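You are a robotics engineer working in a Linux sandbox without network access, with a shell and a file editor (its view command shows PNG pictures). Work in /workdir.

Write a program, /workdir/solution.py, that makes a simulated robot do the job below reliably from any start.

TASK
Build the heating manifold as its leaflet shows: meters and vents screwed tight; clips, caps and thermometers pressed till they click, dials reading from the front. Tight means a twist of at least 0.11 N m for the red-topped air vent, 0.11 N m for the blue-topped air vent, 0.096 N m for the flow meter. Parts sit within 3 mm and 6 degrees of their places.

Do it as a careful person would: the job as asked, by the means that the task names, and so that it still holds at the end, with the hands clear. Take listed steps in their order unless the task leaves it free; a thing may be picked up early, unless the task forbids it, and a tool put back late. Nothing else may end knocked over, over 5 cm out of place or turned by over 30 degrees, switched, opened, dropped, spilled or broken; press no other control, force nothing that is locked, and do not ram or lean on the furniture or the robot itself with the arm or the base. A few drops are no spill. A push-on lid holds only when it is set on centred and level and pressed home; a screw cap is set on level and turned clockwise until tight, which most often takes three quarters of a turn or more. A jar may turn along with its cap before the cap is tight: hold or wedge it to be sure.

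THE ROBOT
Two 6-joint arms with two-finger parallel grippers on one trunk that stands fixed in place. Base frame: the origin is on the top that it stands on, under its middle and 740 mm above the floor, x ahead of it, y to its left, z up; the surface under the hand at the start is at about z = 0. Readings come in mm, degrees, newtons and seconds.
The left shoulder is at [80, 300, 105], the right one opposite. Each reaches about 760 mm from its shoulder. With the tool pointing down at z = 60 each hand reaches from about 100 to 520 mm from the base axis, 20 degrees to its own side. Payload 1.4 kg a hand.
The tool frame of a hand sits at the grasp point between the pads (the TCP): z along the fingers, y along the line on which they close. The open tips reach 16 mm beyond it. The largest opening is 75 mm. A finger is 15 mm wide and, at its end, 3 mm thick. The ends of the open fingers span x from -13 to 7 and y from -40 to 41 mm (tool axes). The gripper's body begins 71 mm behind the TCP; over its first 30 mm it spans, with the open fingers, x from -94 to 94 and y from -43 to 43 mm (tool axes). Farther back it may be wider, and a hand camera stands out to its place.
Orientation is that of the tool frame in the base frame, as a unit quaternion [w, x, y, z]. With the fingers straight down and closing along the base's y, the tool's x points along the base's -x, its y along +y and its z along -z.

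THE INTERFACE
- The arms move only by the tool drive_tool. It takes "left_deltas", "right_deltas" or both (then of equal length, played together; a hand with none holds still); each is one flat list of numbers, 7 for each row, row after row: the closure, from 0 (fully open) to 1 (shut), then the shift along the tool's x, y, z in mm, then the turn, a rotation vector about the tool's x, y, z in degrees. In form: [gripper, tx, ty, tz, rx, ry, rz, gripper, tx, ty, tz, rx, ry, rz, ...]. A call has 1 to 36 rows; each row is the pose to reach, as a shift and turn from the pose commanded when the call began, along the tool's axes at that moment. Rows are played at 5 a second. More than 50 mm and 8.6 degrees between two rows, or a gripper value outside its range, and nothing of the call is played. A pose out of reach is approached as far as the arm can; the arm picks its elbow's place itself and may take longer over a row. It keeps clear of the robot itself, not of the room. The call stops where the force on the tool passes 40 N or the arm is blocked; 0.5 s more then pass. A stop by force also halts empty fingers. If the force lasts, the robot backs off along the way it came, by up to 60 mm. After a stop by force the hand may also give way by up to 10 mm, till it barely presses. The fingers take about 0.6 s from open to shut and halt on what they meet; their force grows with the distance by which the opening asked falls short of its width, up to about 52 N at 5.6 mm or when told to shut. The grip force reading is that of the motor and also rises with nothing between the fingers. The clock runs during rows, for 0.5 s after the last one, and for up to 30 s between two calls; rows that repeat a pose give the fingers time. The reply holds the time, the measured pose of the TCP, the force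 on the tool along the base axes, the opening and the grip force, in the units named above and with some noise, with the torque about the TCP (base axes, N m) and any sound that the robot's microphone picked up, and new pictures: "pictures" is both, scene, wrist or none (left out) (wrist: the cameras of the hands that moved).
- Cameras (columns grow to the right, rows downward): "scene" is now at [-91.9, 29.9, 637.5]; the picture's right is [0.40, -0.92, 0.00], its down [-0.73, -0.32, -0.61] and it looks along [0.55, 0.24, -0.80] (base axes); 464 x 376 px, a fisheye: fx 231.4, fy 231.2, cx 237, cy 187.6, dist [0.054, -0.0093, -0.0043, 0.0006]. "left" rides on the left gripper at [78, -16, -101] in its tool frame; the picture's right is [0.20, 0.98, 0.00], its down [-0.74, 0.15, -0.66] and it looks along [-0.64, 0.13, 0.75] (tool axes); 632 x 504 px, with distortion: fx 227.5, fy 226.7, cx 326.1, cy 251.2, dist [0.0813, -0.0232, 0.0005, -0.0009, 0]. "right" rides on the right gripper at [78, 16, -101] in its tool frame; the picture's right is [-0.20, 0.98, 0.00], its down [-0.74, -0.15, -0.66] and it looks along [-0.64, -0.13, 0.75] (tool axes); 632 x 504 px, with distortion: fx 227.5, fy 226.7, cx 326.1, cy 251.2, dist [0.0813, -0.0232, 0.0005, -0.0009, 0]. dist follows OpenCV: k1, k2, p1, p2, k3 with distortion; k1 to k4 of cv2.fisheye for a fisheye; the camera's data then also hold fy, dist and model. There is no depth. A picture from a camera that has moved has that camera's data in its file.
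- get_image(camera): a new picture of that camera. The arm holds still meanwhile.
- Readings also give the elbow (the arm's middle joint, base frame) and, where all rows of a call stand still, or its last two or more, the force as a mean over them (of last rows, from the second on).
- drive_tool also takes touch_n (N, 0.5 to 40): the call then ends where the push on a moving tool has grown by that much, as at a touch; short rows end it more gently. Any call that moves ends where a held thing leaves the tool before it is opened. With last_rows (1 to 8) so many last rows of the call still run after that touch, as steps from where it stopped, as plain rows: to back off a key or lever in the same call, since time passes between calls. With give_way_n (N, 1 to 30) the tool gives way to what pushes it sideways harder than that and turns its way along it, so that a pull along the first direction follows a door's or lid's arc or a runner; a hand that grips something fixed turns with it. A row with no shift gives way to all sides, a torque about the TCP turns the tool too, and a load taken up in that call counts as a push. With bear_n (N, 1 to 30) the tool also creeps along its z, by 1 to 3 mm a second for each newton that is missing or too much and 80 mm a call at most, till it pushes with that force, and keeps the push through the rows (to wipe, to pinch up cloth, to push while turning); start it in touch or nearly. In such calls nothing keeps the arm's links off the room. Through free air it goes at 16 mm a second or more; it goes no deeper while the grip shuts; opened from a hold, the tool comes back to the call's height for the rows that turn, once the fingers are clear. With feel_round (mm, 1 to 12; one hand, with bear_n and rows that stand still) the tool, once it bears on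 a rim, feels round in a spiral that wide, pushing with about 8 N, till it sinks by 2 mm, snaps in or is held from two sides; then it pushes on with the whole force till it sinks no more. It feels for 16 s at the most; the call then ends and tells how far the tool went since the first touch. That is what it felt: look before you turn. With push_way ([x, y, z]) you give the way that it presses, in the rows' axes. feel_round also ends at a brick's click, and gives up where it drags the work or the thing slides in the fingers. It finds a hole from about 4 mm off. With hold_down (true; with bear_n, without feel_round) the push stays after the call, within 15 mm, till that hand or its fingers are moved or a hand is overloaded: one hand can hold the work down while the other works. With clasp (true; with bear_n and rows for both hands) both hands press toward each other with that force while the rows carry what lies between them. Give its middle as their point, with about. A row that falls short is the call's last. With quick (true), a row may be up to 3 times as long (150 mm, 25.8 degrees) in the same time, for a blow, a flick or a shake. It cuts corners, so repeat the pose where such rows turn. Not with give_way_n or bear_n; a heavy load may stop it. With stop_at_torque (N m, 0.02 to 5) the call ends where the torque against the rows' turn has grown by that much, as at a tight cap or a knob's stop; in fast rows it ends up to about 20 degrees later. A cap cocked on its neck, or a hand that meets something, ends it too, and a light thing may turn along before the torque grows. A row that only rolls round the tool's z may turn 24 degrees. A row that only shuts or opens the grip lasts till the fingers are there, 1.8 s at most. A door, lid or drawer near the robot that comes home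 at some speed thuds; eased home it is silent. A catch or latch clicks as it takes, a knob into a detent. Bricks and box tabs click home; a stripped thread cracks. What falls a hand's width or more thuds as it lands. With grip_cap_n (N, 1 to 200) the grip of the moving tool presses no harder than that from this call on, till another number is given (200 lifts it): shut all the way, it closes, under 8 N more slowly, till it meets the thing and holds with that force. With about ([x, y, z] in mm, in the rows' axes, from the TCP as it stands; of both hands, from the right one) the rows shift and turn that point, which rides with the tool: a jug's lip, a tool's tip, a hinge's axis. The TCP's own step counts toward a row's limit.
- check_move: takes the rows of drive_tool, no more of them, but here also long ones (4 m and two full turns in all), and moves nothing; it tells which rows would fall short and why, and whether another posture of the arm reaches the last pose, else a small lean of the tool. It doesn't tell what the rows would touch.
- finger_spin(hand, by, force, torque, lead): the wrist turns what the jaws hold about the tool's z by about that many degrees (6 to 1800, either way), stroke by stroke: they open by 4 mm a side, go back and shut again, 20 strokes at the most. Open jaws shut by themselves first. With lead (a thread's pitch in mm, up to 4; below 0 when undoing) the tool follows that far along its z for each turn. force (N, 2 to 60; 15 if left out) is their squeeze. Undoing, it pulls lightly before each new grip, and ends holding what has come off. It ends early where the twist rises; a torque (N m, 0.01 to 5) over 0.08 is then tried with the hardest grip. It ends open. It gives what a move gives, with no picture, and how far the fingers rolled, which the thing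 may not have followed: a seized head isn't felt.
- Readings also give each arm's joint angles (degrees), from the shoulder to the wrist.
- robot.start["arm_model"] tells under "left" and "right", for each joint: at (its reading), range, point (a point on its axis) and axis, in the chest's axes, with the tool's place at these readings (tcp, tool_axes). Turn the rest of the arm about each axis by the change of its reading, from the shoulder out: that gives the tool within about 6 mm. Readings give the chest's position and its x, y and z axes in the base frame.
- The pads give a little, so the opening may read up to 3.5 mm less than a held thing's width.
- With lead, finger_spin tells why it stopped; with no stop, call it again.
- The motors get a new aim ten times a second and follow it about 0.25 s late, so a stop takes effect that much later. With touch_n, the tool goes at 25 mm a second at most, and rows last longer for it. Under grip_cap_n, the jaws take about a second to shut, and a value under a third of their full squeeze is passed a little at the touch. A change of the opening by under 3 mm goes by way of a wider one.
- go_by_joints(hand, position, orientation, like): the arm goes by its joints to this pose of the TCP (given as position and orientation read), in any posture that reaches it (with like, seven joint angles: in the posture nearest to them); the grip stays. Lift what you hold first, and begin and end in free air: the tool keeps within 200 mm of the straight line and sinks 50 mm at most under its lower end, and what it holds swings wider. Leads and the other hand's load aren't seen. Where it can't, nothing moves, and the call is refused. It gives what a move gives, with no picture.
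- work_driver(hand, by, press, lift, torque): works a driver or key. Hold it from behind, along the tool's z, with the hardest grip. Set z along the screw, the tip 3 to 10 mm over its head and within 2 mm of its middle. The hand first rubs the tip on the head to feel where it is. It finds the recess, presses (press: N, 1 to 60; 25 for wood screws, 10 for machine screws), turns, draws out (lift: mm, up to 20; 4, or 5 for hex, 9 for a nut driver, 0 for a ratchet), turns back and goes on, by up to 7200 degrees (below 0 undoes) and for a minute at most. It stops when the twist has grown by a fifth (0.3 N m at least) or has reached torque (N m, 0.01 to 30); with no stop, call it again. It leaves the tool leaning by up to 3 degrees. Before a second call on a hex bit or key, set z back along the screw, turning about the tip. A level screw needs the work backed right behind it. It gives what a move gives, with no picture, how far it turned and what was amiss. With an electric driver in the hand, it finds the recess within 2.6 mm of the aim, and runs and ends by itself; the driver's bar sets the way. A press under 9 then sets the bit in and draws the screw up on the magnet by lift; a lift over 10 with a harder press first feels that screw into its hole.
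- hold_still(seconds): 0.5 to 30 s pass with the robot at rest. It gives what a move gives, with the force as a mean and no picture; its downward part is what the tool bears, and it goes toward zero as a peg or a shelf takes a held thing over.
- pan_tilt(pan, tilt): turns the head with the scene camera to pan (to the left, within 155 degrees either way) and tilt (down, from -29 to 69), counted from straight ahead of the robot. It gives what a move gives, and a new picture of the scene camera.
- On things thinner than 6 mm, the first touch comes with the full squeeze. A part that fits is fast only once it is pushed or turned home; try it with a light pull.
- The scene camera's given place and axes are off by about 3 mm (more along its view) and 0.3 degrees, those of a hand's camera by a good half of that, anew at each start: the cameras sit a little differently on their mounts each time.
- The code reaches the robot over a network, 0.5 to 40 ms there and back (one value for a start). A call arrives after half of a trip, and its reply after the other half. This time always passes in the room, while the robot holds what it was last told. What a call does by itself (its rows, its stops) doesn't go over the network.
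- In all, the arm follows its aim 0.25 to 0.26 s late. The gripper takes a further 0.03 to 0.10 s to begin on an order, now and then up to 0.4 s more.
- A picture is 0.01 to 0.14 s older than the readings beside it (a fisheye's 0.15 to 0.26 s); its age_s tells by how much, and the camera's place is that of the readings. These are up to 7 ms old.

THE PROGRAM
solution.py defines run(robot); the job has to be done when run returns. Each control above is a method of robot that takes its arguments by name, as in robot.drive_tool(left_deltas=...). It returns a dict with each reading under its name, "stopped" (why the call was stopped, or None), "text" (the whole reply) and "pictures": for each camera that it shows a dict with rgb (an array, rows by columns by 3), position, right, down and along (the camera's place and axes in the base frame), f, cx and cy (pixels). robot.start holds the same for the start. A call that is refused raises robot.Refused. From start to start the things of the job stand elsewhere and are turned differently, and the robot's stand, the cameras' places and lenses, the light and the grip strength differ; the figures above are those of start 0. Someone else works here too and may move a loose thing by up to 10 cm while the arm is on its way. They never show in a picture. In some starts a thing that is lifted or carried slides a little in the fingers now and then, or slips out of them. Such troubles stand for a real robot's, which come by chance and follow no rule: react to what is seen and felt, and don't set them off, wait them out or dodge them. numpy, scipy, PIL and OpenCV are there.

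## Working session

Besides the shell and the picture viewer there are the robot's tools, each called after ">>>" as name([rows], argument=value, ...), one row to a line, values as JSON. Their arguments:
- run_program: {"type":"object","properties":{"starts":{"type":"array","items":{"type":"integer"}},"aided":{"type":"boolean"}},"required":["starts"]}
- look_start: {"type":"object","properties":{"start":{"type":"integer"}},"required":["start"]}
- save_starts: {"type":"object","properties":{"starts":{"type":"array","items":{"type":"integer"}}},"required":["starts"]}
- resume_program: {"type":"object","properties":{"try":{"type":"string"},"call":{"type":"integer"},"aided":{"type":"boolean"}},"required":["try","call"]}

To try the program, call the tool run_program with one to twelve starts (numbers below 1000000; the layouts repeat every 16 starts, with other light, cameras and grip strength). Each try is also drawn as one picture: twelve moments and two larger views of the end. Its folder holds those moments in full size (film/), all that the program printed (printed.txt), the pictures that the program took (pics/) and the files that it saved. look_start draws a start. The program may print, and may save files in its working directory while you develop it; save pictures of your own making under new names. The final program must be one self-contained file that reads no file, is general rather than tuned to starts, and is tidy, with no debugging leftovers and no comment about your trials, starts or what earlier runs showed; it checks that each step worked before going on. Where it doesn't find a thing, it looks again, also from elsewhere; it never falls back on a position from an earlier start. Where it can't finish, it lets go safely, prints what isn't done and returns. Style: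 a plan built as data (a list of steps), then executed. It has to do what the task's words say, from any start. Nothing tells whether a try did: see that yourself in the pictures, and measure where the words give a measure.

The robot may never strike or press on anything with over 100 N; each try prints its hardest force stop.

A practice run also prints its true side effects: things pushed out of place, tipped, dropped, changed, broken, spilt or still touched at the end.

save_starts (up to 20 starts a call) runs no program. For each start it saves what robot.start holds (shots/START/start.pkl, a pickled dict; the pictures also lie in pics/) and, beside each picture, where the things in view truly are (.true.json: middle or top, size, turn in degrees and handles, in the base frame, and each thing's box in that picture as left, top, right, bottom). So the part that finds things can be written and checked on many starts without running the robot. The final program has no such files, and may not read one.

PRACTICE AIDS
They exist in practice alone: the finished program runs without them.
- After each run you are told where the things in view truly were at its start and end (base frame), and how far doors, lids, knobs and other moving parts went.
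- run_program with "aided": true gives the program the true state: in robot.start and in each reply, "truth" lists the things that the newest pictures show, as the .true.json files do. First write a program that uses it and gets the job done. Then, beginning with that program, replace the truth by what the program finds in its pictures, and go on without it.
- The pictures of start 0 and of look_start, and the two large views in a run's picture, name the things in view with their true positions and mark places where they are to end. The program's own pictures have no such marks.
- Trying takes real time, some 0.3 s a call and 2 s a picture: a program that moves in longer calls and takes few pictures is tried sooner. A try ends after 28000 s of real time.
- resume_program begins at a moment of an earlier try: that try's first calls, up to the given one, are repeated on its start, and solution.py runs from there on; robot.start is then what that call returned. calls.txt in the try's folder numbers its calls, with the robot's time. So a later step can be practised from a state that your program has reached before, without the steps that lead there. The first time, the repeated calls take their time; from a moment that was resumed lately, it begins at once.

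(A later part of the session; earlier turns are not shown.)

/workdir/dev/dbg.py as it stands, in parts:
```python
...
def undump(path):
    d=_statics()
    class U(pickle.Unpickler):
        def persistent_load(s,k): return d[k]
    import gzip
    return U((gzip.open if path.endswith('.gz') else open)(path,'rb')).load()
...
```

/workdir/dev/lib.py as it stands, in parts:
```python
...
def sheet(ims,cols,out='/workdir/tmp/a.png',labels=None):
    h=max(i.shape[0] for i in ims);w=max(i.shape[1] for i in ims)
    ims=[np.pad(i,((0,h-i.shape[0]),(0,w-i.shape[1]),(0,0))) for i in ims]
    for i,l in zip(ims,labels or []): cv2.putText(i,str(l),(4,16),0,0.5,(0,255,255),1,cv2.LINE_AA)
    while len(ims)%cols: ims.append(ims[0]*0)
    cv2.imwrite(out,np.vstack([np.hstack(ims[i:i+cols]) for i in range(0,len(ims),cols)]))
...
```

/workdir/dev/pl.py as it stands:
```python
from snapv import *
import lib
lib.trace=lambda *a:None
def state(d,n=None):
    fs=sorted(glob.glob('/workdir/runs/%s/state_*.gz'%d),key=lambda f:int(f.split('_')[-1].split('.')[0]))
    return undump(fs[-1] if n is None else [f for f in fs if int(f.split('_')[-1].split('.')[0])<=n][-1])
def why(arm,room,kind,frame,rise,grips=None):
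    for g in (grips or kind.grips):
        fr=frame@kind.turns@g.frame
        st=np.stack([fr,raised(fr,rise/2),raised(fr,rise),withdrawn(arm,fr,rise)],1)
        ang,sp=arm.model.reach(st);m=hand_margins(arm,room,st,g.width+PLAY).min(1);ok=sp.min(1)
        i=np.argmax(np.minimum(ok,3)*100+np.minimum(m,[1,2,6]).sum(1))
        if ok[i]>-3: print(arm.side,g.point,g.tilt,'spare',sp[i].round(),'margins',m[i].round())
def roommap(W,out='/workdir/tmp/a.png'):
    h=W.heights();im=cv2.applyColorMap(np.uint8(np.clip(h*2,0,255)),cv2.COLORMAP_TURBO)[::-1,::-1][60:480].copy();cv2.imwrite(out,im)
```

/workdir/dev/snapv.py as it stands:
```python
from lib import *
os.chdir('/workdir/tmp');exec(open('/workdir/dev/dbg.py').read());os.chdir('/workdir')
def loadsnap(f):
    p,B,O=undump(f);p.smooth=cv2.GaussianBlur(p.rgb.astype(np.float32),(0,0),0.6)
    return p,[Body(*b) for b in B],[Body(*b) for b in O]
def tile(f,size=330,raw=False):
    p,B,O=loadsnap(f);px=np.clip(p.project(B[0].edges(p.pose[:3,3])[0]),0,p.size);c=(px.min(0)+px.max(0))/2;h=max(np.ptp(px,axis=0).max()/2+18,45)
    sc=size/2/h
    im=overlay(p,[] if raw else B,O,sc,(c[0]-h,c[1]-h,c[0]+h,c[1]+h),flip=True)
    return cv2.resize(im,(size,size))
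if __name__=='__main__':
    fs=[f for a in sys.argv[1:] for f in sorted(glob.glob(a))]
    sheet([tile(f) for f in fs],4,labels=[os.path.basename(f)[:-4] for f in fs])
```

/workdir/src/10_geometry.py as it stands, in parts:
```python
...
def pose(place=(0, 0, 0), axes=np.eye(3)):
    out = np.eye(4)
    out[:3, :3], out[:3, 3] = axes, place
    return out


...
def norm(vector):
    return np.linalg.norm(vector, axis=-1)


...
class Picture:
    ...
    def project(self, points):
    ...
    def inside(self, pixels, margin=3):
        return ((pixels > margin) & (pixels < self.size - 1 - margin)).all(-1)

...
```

>>> run_program(starts=[104,106,107,108,109,110,111], aided=true)

```text
start 104: the program ran to its end; ended at 340 s after 140 calls; force stops 0; side effects: none; picture: runs/025_start104/film.png
truly, at the start (base frame, mm): red-ended manifold bar middle [336.0, 604.0, 42.0], turned 2.0 degrees; blue-ended manifold bar middle [338.0, 524.0, 42.0], turned 2.0 degrees; valve insert middle [457.0, 138.0, 15.0], turned -93.0 degrees; valve insert middle [363.0, -231.0, 15.0], turned -3.0 degrees; bar clip middle [247.0, 5.0, 42.0], turned 143.0 degrees; bar clip middle [265.0, -49.0, 42.0], turned -90.0 degrees; bar clip middle [261.0, -99.0, 42.0], turned -99.0 degrees; bar clip middle [265.0, -173.0, 42.0], turned -90.0 degrees; flow meter middle [400.0, 13.0, 38.0], turned -90.0 degrees; flow meter middle [400.0, -49.0, 38.0], turned -90.0 degrees; flow meter middle [400.0, -111.0, 38.0], turned -90.0 degrees; valve cap middle [467.0, 13.0, 32.0], turned -90.0 degrees; valve cap middle [467.0, -49.0, 32.0], turned -90.0 degrees; valve cap middle [467.0, -111.0, 32.0], turned -90.0 degrees; red-topped air vent middle [603.0, -127.0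, 30.0], turned 135.0 degrees; blue-topped air vent middle [145.0, -164.0, 30.0], turned -23.0 degrees
truly, at the end (base frame, mm): red-ended manifold bar middle [383.0, 231.0, 49.0], turned -90.0 degrees; blue-ended manifold bar middle [288.0, 231.0, 49.0], turned -90.0 degrees; valve insert middle [201.0, 104.0, 15.0], turned 68.0 degrees; valve insert middle [457.0, 138.0, 15.0], turned -93.0 degrees; valve insert middle [363.0, -231.0, 15.0], turned -3.0 degrees; bar clip middle [247.0, 5.0, 42.0], turned 143.0 degrees; bar clip middle [265.0, -49.0, 42.0], turned -90.0 degrees; bar clip middle [261.0, -99.0, 42.0], turned -99.0 degrees; bar clip middle [265.0, -173.0, 42.0], turned -90.0 degrees; flow meter middle [400.0, 13.0, 38.0], turned -90.0 degrees; flow meter middle [400.0, -49.0, 38.0], turned -90.0 degrees; flow meter middle [400.0, -111.0, 38.0], turned -90.0 degrees; valve cap middle [467.0, 13.0, 32.0], turned -90.0 degrees; valve cap middle [467.0, -49.0, 32.0], turned -90.0 degrees; valve cap middle [467.0, -111.0, 32.0], turned -90.0 degrees; red-topped air vent middle [603.0, -127.0, 30.0], turned 135.0 degrees
red bar on the plate, set in: dropped
red bar on the plate, set in: the red bar slipped out of the fingers
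The manifold is built.

start 106: the program ran to its end; ended at 617 s after 87 calls; force stops 0; side effects: none; picture: runs/025_start106/film.png
truly, at the start (base frame, mm): red-ended manifold bar middle [375.0, 686.0, 37.0], turned 153.0 degrees; blue-ended manifold bar middle [337.0, 524.0, 42.0], turned 3.0 degrees; valve insert middle [163.0, -23.0, 15.0], turned -125.0 degrees; valve insert middle [580.0, -25.0, 15.0], turned 146.0 degrees; valve insert middle [335.0, -111.0, 20.0], turned -90.0 degrees; bar clip middle [265.0, 13.0, 42.0], turned -90.0 degrees; bar clip middle [265.0, -49.0, 42.0], turned -90.0 degrees; bar clip middle [265.0, -111.0, 42.0], turned -90.0 degrees; bar clip middle [265.0, -173.0, 42.0], turned -90.0 degrees; flow meter middle [400.0, 13.0, 38.0], turned -90.0 degrees; flow meter middle [400.0, -49.0, 38.0], turned -90.0 degrees; flow meter middle [400.0, -111.0, 38.0], turned -90.0 degrees; valve cap middle [467.0, -4.0, 32.0], turned 179.0 degrees; valve cap middle [467.0, -49.0, 32.0], turned -90.0 degrees; valve cap middle [479.0, -111.0, 32.0], turned 165.0 degrees; red-topped air vent middle [196.0, -104.0, 30.0], turned 156.0 degrees
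truly, at the end (base frame, mm): red-ended manifold bar middle [372.0, 358.0, 25.0], turned 174.0 degrees; blue-ended manifold bar middle [337.0, 524.0, 42.0], turned 3.0 degrees; valve insert middle [163.0, -23.0, 15.0], turned -125.0 degrees; bar clip middle [265.0, 13.0, 42.0], turned -90.0 degrees; bar clip middle [265.0, -49.0, 42.0], turned -90.0 degrees; bar clip middle [265.0, -111.0, 42.0], turned -90.0 degrees; bar clip middle [265.0, -173.0, 42.0], turned -90.0 degrees; flow meter middle [400.0, 13.0, 38.0], turned -90.0 degrees; flow meter middle [400.0, -49.0, 38.0], turned -90.0 degrees; flow meter middle [400.0, -111.0, 38.0], turned -90.0 degrees; valve cap middle [467.0, -4.0, 32.0], turned 179.0 degrees; valve cap middle [467.0, -49.0, 32.0], turned -90.0 degrees; valve cap middle [479.0, -111.0, 32.0], turned 165.0 degrees; red-topped air vent middle [196.0, -104.0, 30.0], turned 156.0 degrees; blue-topped air vent middle [158.0, -233.0, 30.0], turned -102.0 degrees; dial thermometer middle [393.0, 448.0, 22.0], turned -86.0 degrees
red bar on the plate, set in: dropped
red bar on the plate, set in: no red bar is within reach
red bar on the plate, set in: no red bar is within reach
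red bar on the plate, set in: no red bar is within reach
red bar on the plate, set in: no red bar is within reach
red bar on the plate, set in: no red bar is within reach
Stopping: it did not work in several attempts
Not done: red bar on the plate, set in
Not done: blue bar on the plate, set in

start 107: the program ran to its end; ended at 213 s after 84 calls; force stops 0; side effects: none; picture: runs/025_start107/film.png
truly, at the start (base frame, mm): red-ended manifold bar middle [296.0, 701.0, 37.0], turned 143.0 degrees; blue-ended manifold bar middle [301.0, 530.0, 42.0], turned 5.0 degrees; valve insert middle [196.0, -258.0, 15.0], turned 173.0 degrees; valve insert middle [426.0, 301.0, 15.0], turned 43.0 degrees; valve insert middle [51.0, -162.0, 15.0], turned -47.0 degrees; bar clip middle [215.0, 13.0, 42.0], turned -90.0 degrees; bar clip middle [215.0, -49.0, 42.0], turned -90.0 degrees; bar clip middle [215.0, -111.0, 42.0], turned -90.0 degrees; bar clip middle [197.0, -166.0, 42.0], turned -55.0 degrees; flow meter middle [350.0, 13.0, 38.0], turned -90.0 degrees; flow meter middle [350.0, -49.0, 38.0], turned -90.0 degrees; flow meter middle [350.0, -111.0, 38.0], turned -90.0 degrees; valve cap middle [417.0, 13.0, 32.0], turned -90.0 degrees; valve cap middle [417.0, -49.0, 32.0], turned -90.0 degrees; valve cap middle [417.0, -111.0, 32.0], turned -90.0 degrees; red-topped air vent middle [587.0, -122.0, 30.0], turned -89.0 degrees
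truly, at the end (base frame, mm): red-ended manifold bar middle [333.0, 232.0, 49.0], turned -90.0 degrees; blue-ended manifold bar middle [237.0, 232.0, 49.0], turned -90.0 degrees; valve insert middle [196.0, -258.0, 15.0], turned 173.0 degrees; valve insert middle [426.0, 301.0, 15.0], turned 43.0 degrees; valve insert middle [51.0, -162.0, 15.0], turned -47.0 degrees; bar clip middle [215.0, 13.0, 42.0], turned -90.0 degrees; bar clip middle [215.0, -49.0, 42.0], turned -90.0 degrees; bar clip middle [215.0, -111.0, 42.0], turned -90.0 degrees; bar clip middle [197.0, -166.0, 42.0], turned -55.0 degrees; flow meter middle [350.0, 13.0, 38.0], turned -90.0 degrees; flow meter middle [350.0, -49.0, 38.0], turned -90.0 degrees; flow meter middle [350.0, -111.0, 38.0], turned -90.0 degrees; valve cap middle [417.0, 13.0, 32.0], turned -90.0 degrees; valve cap middle [417.0, -49.0, 32.0], turned -90.0 degrees; valve cap middle [417.0, -111.0, 32.0], turned -90.0 degrees; red-topped air vent middle [587.0, -122.0, 30.0], turned -89.0 degrees
blue bar on the plate, set in: dropped
The manifold is built.

start 108: the program ran to its end; ended at 564 s after 159 calls; force stops 0; side effects: none; picture: runs/025_start108/film.png
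truly, at the start (base frame, mm): red-ended manifold bar middle [331.0, 630.0, 42.0], turned 4.0 degrees; blue-ended manifold bar middle [336.0, 550.0, 42.0], turned 4.0 degrees; valve insert middle [469.0, -236.0, 15.0], turned 95.0 degrees; valve insert middle [598.0, -68.0, 15.0], turned 174.0 degrees; valve insert middle [540.0, -197.0, 15.0], turned 36.0 degrees; bar clip middle [265.0, 13.0, 42.0], turned -90.0 degrees; bar clip middle [282.0, -44.0, 42.0], turned 113.0 degrees; bar clip middle [265.0, -111.0, 42.0], turned -90.0 degrees; bar clip middle [279.0, -180.0, 42.0], turned 32.0 degrees; flow meter middle [400.0, 13.0, 38.0], turned -90.0 degrees; flow meter middle [400.0, -49.0, 38.0], turned -90.0 degrees; flow meter middle [400.0, -111.0, 38.0], turned -90.0 degrees; valve cap middle [467.0, 13.0, 32.0], turned -90.0 degrees; valve cap middle [467.0, -49.0, 32.0], turned -90.0 degrees; valve cap middle [467.0, -111.0, 32.0], turned -90.0 degrees; red-topped air vent middle [556.0, -141.0, 30.0], turned -80.0 degrees
truly, at the end (base frame, mm): red-ended manifold bar middle [306.0, 600.0, 70.0], turned -88.0 degrees; blue-ended manifold bar middle [336.0, 550.0, 42.0], turned 4.0 degrees; bar clip middle [265.0, 13.0, 42.0], turned -90.0 degrees; bar clip middle [282.0, -44.0, 42.0], turned 113.0 degrees; bar clip middle [265.0, -111.0, 42.0], turned -90.0 degrees; bar clip middle [279.0, -180.0, 42.0], turned 32.0 degrees; flow meter middle [400.0, 13.0, 38.0], turned -90.0 degrees; flow meter middle [400.0, -49.0, 38.0], turned -90.0 degrees; flow meter middle [400.0, -111.0, 38.0], turned -90.0 degrees; valve cap middle [467.0, 13.0, 32.0], turned -90.0 degrees; valve cap middle [467.0, -49.0, 32.0], turned -90.0 degrees; valve cap middle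 [467.0, -111.0, 32.0], turned -90.0 degrees; red-topped air vent middle [556.0, -141.0, 30.0], turned -80.0 degrees; blue-topped air vent middle [156.0, -48.0, 30.0], turned -49.0 degrees; dial thermometer middle [393.0, 475.0, 22.0], turned -86.0 degrees; dial thermometer middle [293.0, 469.0, 22.0], turned -86.0 degrees
red bar on the plate, set in: dropped
red bar on the plate, set in: the blue bar is not where it was seen
red bar on the plate, set in: the red bar is not where it was seen
red bar on the plate, set in: the red bar is not where it was seen
red bar on the plate, set in: the red bar is not where it was seen
red bar on the plate, set in: the red bar is not where it was seen
Stopping: it did not work in several attempts
Not done: red bar on the plate, set in
Not done: blue bar on the plate, set in

start 109: the program ran to its end; ended at 611 s after 148 calls; force stops 0; side effects: none; picture: runs/025_start109/film.png
truly, at the start (base frame, mm): red-ended manifold bar middle [352.0, 608.0, 42.0], turned -5.0 degrees; blue-ended manifold bar middle [345.0, 528.0, 42.0], turned -5.0 degrees; valve insert middle [558.0, -101.0, 15.0], turned -33.0 degrees; valve insert middle [155.0, 62.0, 15.0], turned -94.0 degrees; valve insert middle [378.0, 57.0, 15.0], turned 116.0 degrees; bar clip middle [265.0, 13.0, 42.0], turned -90.0 degrees; bar clip middle [265.0, -49.0, 42.0], turned -90.0 degrees; bar clip middle [284.0, -125.0, 42.0], turned -93.0 degrees; bar clip middle [265.0, -173.0, 42.0], turned -90.0 degrees; flow meter middle [400.0, 13.0, 38.0], turned -90.0 degrees; flow meter middle [400.0, -49.0, 38.0], turned -90.0 degrees; flow meter middle [400.0, -111.0, 38.0], turned -90.0 degrees; valve cap middle [467.0, 13.0,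 32.0], turned -90.0 degrees; valve cap middle [467.0, -49.0, 32.0], turned -90.0 degrees; valve cap middle [467.0, -111.0, 32.0], turned -90.0 degrees; red-topped air vent middle [106.0, -161.0, 30.0], turned -140.0 degrees
truly, at the end (base frame, mm): red-ended manifold bar middle [383.0, 231.0, 49.0], turned -90.0 degrees; blue-ended manifold bar middle [424.0, 726.0, 17.0], turned 156.0 degrees; valve insert middle [558.0, -101.0, 15.0], turned -33.0 degrees; valve insert middle [155.0, 62.0, 15.0], turned -94.0 degrees; valve insert middle [378.0, 57.0, 15.0], turned 116.0 degrees; bar clip middle [265.0, 13.0, 42.0], turned -90.0 degrees; bar clip middle [265.0, -49.0, 42.0], turned -90.0 degrees; bar clip middle [284.0, -125.0, 42.0], turned -93.0 degrees; bar clip middle [265.0, -173.0, 42.0], turned -90.0 degrees; flow meter middle [400.0, 13.0, 38.0], turned -90.0 degrees; flow meter middle [400.0, -49.0, 38.0], turned -90.0 degrees; flow meter middle [400.0, -111.0, 38.0], turned -90.0 degrees; valve cap middle [467.0, 13.0, 32.0], turned -90.0 degrees; valve cap middle [467.0, -49.0, 32.0], turned -90.0 degrees; valve cap middle [467.0, -111.0, 32.0], turned -90.0 degrees; red-topped air vent middle [106.0, -161.0, 30.0], turned -140.0 degrees
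blue bar on the plate, set in: dropped
blue bar on the plate, set in: the blue bar has shifted
blue bar on the plate, set in: the blue bar is not to be made out in the hand
blue bar on the plate, set in: no blue bar is within reach
blue bar on the plate, set in: no blue bar is within reach
blue bar on the plate, set in: no blue bar is within reach
Stopping: it did not work in several attempts
Not done: blue bar on the plate, set in

start 110: the program ran to its end; ended at 312 s after 112 calls; force stops 0; side effects: none; picture: runs/025_start110/film.png
truly, at the start (base frame, mm): red-ended manifold bar middle [336.0, 511.0, 42.0], turned 2.0 degrees; blue-ended manifold bar middle [339.0, 431.0, 42.0], turned 2.0 degrees; valve insert middle [161.0, -243.0, 15.0], turned 172.0 degrees; valve insert middle [335.0, -149.0, 20.0], turned -90.0 degrees; valve insert middle [372.0, -321.0, 15.0], turned 176.0 degrees; bar clip middle [265.0, -87.0, 42.0], turned -90.0 degrees; bar clip middle [265.0, -149.0, 42.0], turned -90.0 degrees; bar clip middle [265.0, -211.0, 42.0], turned -90.0 degrees; bar clip middle [265.0, -273.0, 42.0], turned -90.0 degrees; flow meter middle [400.0, -87.0, 38.0], turned -90.0 degrees; flow meter middle [400.0, -149.0, 38.0], turned -90.0 degrees; flow meter middle [400.0, -211.0, 38.0], turned -90.0 degrees; valve cap middle [467.0, -87.0, 32.0], turned -90.0 degrees; valve cap middle [467.0, -149.0, 32.0], turned -90.0 degrees; valve cap middle [485.0, -214.0, 32.0], turned -1.0 degrees; red-topped air vent middle [260.0, -350.0, 30.0], turned -81.0 degrees
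truly, at the end (base frame, mm): red-ended manifold bar middle [383.0, 132.0, 49.0], turned -90.0 degrees; blue-ended manifold bar middle [287.0, 132.0, 49.0], turned -90.0 degrees; valve insert middle [161.0, -243.0, 15.0], turned 172.0 degrees; valve insert middle [335.0, -149.0, 20.0], turned -90.0 degrees; valve insert middle [372.0, -321.0, 15.0], turned 176.0 degrees; bar clip middle [265.0, -87.0, 42.0], turned -90.0 degrees; bar clip middle [265.0, -149.0, 42.0], turned -90.0 degrees; bar clip middle [265.0, -211.0, 42.0], turned -90.0 degrees; bar clip middle [265.0, -273.0, 42.0], turned -90.0 degrees; flow meter middle [400.0, -87.0, 38.0], turned -90.0 degrees; flow meter middle [400.0, -149.0, 38.0], turned -90.0 degrees; flow meter middle [400.0, -211.0, 38.0], turned -90.0 degrees; valve cap middle [467.0, -87.0, 32.0], turned -90.0 degrees; valve cap middle [467.0, -149.0, 32.0], turned -90.0 degrees; valve cap middle [485.0, -214.0, 32.0], turned -1.0 degrees; red-topped air vent middle [260.0, -350.0, 30.0], turned -81.0 degrees
red bar on the plate, set in: dropped
red bar on the plate, set in: the red bar has shifted
The manifold is built.

start 111: the program ran to its end; ended at 605 s after 108 calls; force stops 0; side effects: none; picture: runs/025_start111/film.png
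truly, at the start (base frame, mm): red-ended manifold bar middle [199.0, 630.0, 37.0], turned -5.0 degrees; blue-ended manifold bar middle [314.0, 480.0, 42.0], turned 0.0 degrees; valve insert middle [292.0, 9.0, 15.0], turned -39.0 degrees; valve insert middle [537.0, -84.0, 15.0], turned 6.0 degrees; valve insert middle [425.0, 60.0, 15.0], turned 105.0 degrees; bar clip middle [215.0, -37.0, 42.0], turned -90.0 degrees; bar clip middle [215.0, -99.0, 42.0], turned -90.0 degrees; bar clip middle [215.0, -161.0, 42.0], turned -90.0 degrees; bar clip middle [230.0, -217.0, 42.0], turned -151.0 degrees; flow meter middle [350.0, -37.0, 38.0], turned -90.0 degrees; flow meter middle [350.0, -99.0, 38.0], turned -90.0 degrees; flow meter middle [350.0, -161.0, 38.0], turned -90.0 degrees; valve cap middle [417.0, -37.0, 32.0], turned -90.0 degrees; valve cap middle [417.0, -99.0, 32.0], turned -90.0 degrees; valve cap middle [417.0, -161.0, 32.0], turned -90.0 degrees; red-topped air vent middle [502.0, -137.0, 30.0], turned 121.0 degrees
truly, at the end (base frame, mm): red-ended manifold bar middle [333.0, 181.0, 49.0], turned -91.0 degrees; blue-ended manifold bar middle [178.0, 249.0, 30.0], turned -67.0 degrees; bar clip middle [215.0, -37.0, 42.0], turned -90.0 degrees; bar clip middle [215.0, -99.0, 42.0], turned -90.0 degrees; bar clip middle [215.0, -161.0, 42.0], turned -90.0 degrees; bar clip middle [230.0, -217.0, 42.0], turned -151.0 degrees; flow meter middle [350.0, -37.0, 38.0], turned -90.0 degrees; flow meter middle [350.0, -99.0, 38.0], turned -90.0 degrees; flow meter middle [350.0, -161.0, 38.0], turned -90.0 degrees; valve cap middle [417.0, -37.0, 32.0], turned -90.0 degrees; valve cap middle [417.0, -99.0, 32.0], turned -90.0 degrees; valve cap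 middle [417.0, -161.0, 32.0], turned -90.0 degrees; red-topped air vent middle [502.0, -137.0, 30.0], turned 121.0 degrees; blue-topped air vent middle [489.0, -272.0, 30.0], turned -109.0 degrees; dial thermometer middle [365.0, 402.0, 22.0], turned -90.0 degrees; dial thermometer middle [265.0, 402.0, 22.0], turned -90.0 degrees
blue bar on the plate, set in: dropped
blue bar on the plate, set in: no blue bar is within reach
blue bar on the plate, set in: no blue bar is within reach
blue bar on the plate, set in: no blue bar is within reach
blue bar on the plate, set in: no blue bar is within reach
blue bar on the plate, set in: no blue bar is within reach
Stopping: it did not work in several attempts
Not done: blue bar on the plate, set in
```

```bash
cd /workdir && for s in 104 106 108 109 111; do echo "--- $s"; awk '/DROPPED/,0' runs/025_start$s/trace.txt | grep -v " came \| sink \| press \|checkpoint\|offer\| hunt " | cut -c1-150 | head -17; ls runs/025_start$s/views | tr '\n' ' '; done; grep -h DIALS runs/025*/trace.txt | cut -c1-120
```

```text
--- 104
42 DROPPED 8 15 [395.4 338.5 127.7] [([344.0, 368.0, 30.0], -15.0, 96)]
42 TROUBLE dropped
46 == red bar [346.4 367.8 23.0] left 30 92.76 [200.0 735.0 16.5]
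48 spot 0.55 [-0.5 1.7 8.4 2.4 1.2 -0.3]
50 spot 0.54 [-1.1 -0.2 0.8 0.5 0.1 0.3]
51 shut 60.60 [-0.2 0.4 -1.5 0.2 0.2 0.1]
54 gauge [5.3] [1.1 -0.3 0.3 -0.2 -1.0 -0.0]
58 down 2.11
61 == red bar [198.6 698.0 16.5] left 0 70.59 [155.0 560.0 16.5]
63 spot 0.54 [1.5 0.3 -3.6 -4.3 1.0 -0.2]
65 spot 0.44 [-1.0 0.1 0.0 -0.0 0.0 -0.3]
66 shut 62.30 [-0.6 -0.5 -0.8 -0.1 0.2 -0.5]
67   # stopped in row 8 (left hand): the held thing left the tool 
67 TROUBLE the red bar slipped out of the fingers
71 == red bar [196.5 696.0 13.9] left 0 72.48 [155.0 560.0 16.5]
73 spot 0.52 [1.2 0.4 0.0 -0.0 -0.0 -0.7]
75 spot 0.47 [-1.2 -0.1 0.6 -2.5 -1.1 0.6]
0032.pkl 0046.pkl 0071.pkl --- 106
43 DROPPED 6 14 [443.7 397.0 152.0] [([372.0, 358.0, 25.0], 174.0, 90)]
43 TROUBLE dropped
49 TROUBLE no red bar is within reach
50 TROUBLE no red bar is within reach
51 TROUBLE no red bar is within reach
64 TROUBLE no red bar is within reach
85 TROUBLE no red bar is within reach
87 DIALS []
87 END t=617 cpu=607 mem=393
0032.pkl 0049.pkl 0050.pkl 0051.pkl 0064.pkl 0085.pkl --- 108
35 DROPPED 3 16 [366.0 497.0 131.2] [([305.0, 598.0, 70.0], -84.0, 76)]
35 TROUBLE dropped
69 == blue bar [333.1 548.2 42.0] left 0.00 7.41 [180.0 140.0 0.0]
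71 spot 0.34 [0.3 0.1 0.0 0.0 0.0 0.5]
74 spot 0.18 [-0.9 1.5 0.0 0.0 0.0 -0.3]
74 TROUBLE the blue bar is not where it was seen
111 == red bar [298.9 596.5 40.6] left 45 61.01 [140.0 680.0 0.0]
114 spot 0.16 [4.2 -7.0 -15.2 -2.5 0.8 -2.5]
114 TROUBLE the red bar is not where it was seen
123 == red bar [308.0 599.0 54.8] left 22.50 8.67 True
126 spot 0.28 [7.3 2.7 11.5 -1.2 -12.1 4.6]
126 TROUBLE the red bar is not where it was seen
128 == red bar [301.3 618.1 32.0] left 52.50 65.31 [120.0 700.0 0.0]
130 spot 0.32 [7.9 -11.7 12.8 -4.1 -12.1 3.8]
130 TROUBLE the red bar is not where it was seen
153 == red bar [310.3 597.7 57.7] left 7.50 10.95 True
156 spot 0.22 [5.9 -2.5 1.4 -0.8 -3.1 1.5]
0026.pkl 0069.pkl 0111.pkl 0123.pkl 0128.pkl 0153.pkl --- 109
58 DROPPED 7 15 [330.2 322.5 139.1] [([258.0, 400.0, 27.0], 1.0, 112)]
58 TROUBLE dropped
72 == blue bar [258.4 397.7 17.0] left 15 94.16 [120.0 665.0 16.5]
74 spot 0.58 [3.1 -1.3 19.7 15.4 -1.0 -0.1]
74 TROUBLE the blue bar has shifted
75 == blue bar [261.6 399.3 27.2] left 0 95.86 [120.0 665.0 16.5]
77 spot 0.62 [-0.3 0.1 0.0 0.0 -0.0 0.1]
79 spot 0.54 [0.1 0.3 0.0 0.0 0.0 -0.1]
80 shut 65.80 [1.7 -0.6 1.6 -0.2 -0.3 0.1]
84 gauge [5.4] [0.8 0.4 -0.3 0.2 2.1 -0.2]
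88 down 1.54
91 == blue bar [121.4 702.0 16.5] left 15 70.62 [150.3 562.5 16.5]
93 spot 0.56 [2.3 -0.6 -3.4 4.4 0.0 0.2]
95 spot 0.51 [0.8 -0.2 6.2 -6.6 0.4 -0.2]
97 shut 66.10 [0.8 1.0 -0.8 -0.1 -0.0 -0.2]
100 gauge [5.0] [1.0 0.0 0.6 0.7 -2.0 -0.2]
104 down 1.50
0032.pkl 0072.pkl 0126.pkl 0127.pkl 0146.pkl --- 111
52 DROPPED 7 16 [288.2 280.6 143.8] [([178.0, 249.0, 30.0], -67.0, 81)]
52 TROUBLE dropped
58 TROUBLE no blue bar is within reach
60 TROUBLE no blue bar is within reach
69 TROUBLE no blue bar is within reach
76 TROUBLE no blue bar is within reach
78 confirm 0.10 [-0.8 -2.3 0.0 0.0 0.0 0.1] T?
80 confirm 0.14 [0.1 1.2 0.0 0.0 0.0 0.2] T?
82 confirm 0.10 [0.7 -1.6 0.0 0.0 0.0 -1.7] T?
106 TROUBLE no blue bar is within reach
108 DIALS [([365.0, 402.0, 22.0], 0), ([265.0, 402.0, 22.0], 0)]
108 END t=604 cpu=524 mem=368
0026.pkl 0058.pkl 0060.pkl 0069.pkl 0076.pkl 0106.pkl 140 DIALS []
87 DIALS []
84 DIALS []
159 DIALS [([393.0, 475.0, 22.0], 0), ([293.0, 469.0, 22.0], 0)]
148 DIALS []
112 DIALS []
108 DIALS [([365.0, 402.0, 22.0], 0), ([265.0, 402.0, 22.0], 0)]
```

```bash
cd /workdir/dev && export OMP_NUM_THREADS=1 && python - <<'E'
from pl import *
ims=[]
for d,P in (('106',(372,358,25)),('108',(306,600,70)),('109',(424,726,17)),('111',(178,249,30))):
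    P=np.array(P);ps=[]
    for f in glob.glob('/workdir/runs/025_start%s/views/*.pkl'%d):
        if int(f[-8:-4])>(36 if d!='109' else 95):
            out,W=undump(f);ps+=[p for p,_ in out if p.inside(p.project(P),60) and (P-p.pose[:3,3])@p.pose[:3,2]>0 and p.project(P)[1]<230]
    p=min(ps,key=lambda p:norm(p.pose[:3,3]-P));ims.append(p.rgb[::-1,::-1,::-1].copy() if not p.fisheye else p.rgb[:,:,::-1].copy())
sheet(ims,2,labels=[106,108,109,111])
E
```

```text
(no output)
```

View /workdir/tmp/a.png

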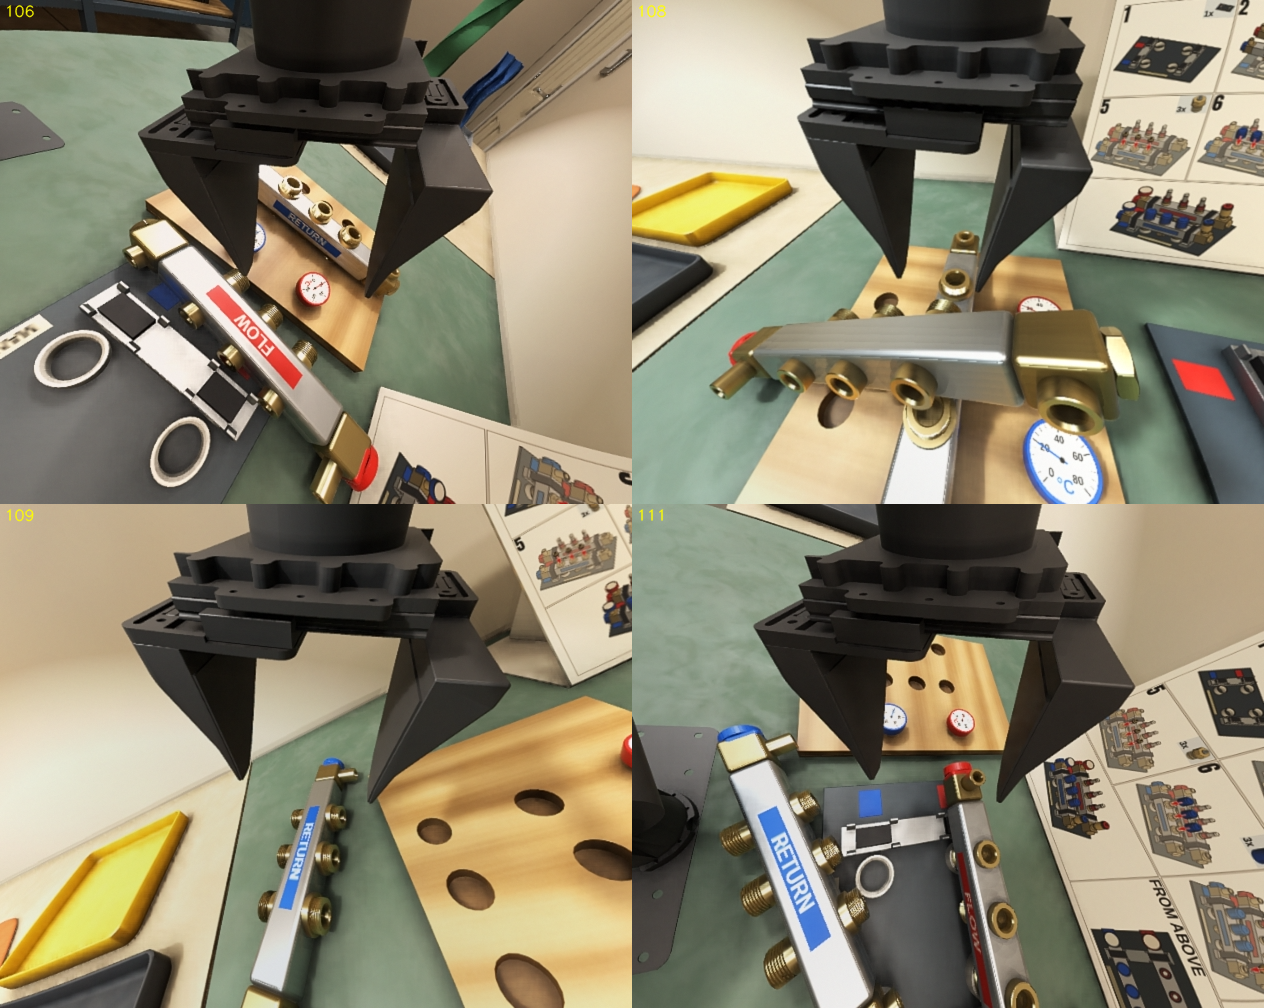

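```bash
cd /workdir; wc -l src/*.py dev/*.py; cat dev/mk.sh; ls runs | tail -20
```

```text
   129 src/10_geometry.py
   147 src/20_shapes.py
    93 src/30_models.py
    92 src/35_kinds.py
   140 src/40_fit.py
   149 src/45_view.py
   189 src/50_kinematics.py
   164 src/60_arm.py
   179 src/65_world.py
   264 src/70_finding.py
   238 src/75_planning.py
   185 src/80_looking.py
   182 src/85_handling.py
   302 src/90_plan.py
    23 dev/aid.py
    12 dev/an1.py
    34 dev/armx.py
    41 dev/ba.py
    59 dev/cal1.py
    21 dev/cm1.py
    10 dev/d1.py
    16 dev/d2.py
    12 dev/d3.py
    13 dev/d4.py
    15 dev/d5.py
    14 dev/data.py
    97 dev/dbg.py
    19 dev/drop.py
     9 dev/ed.py
    19 dev/err1.py
    43 dev/err2.py
    30 dev/ex1.py
    23 dev/ex10.py
    38 dev/ex11.py
    20 dev/ex12.py
    12 dev/ex13.py
    19 dev/ex2.py
    21 dev/ex3.py
    23 dev/ex4.py
    35 dev/ex5.py
    12 dev/ex6.py
    45 dev/ex7.py
    22 dev/ex8.py
    37 dev/ex9.py
    46 dev/exlib.py
    22 dev/f1.py
    13 dev/full.py
    71 dev/geo.py
    33 dev/ie.py
    13 dev/lab1.py
    27 dev/lab2.py
    20 dev/lab3.py
    12 dev/lag1.py
    12 dev/lag2.py
    35 dev/lib.py
    11 dev/mo.py
    16 dev/mont.py
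   136 dev/old80.py
    17 dev/ortho.py
    15 dev/pl.py
    25 dev/plate0.py
    29 dev/plate1.py
    30 dev/prof.py
     8 dev/s1.py
    17 dev/s2.py
    19 dev/sh.py
    13 dev/snapv.py
    28 dev/st.py
    26 dev/sv.py
    24 dev/sv2.py
    19 dev/t1.py
    16 dev/t2.py
     7 dev/t3.py
     2 dev/t4.py
    20 dev/t5.py
    12 dev/vw.py
     8 dev/w3.py
    14 dev/w4.py
    18 dev/w5.py
    84 dev/world1.py
     9 dev/world2.py
    15 dev/world3.py
    15 dev/world4.py
  4204 total
#!/bin/bash
cd /workdir; cat src/*.py "$@" > solution.py; python -c "import ast;ast.parse(open('solution.py').read())"
022_start31
022_start65
023_start34
023_start35
023_start36
023_start45
023_start46
024_start100
024_start101
024_start102
024_start103
024_start104
024_start105
025_start104
025_start106
025_start107
025_start108
025_start109
025_start110
025_start111
```

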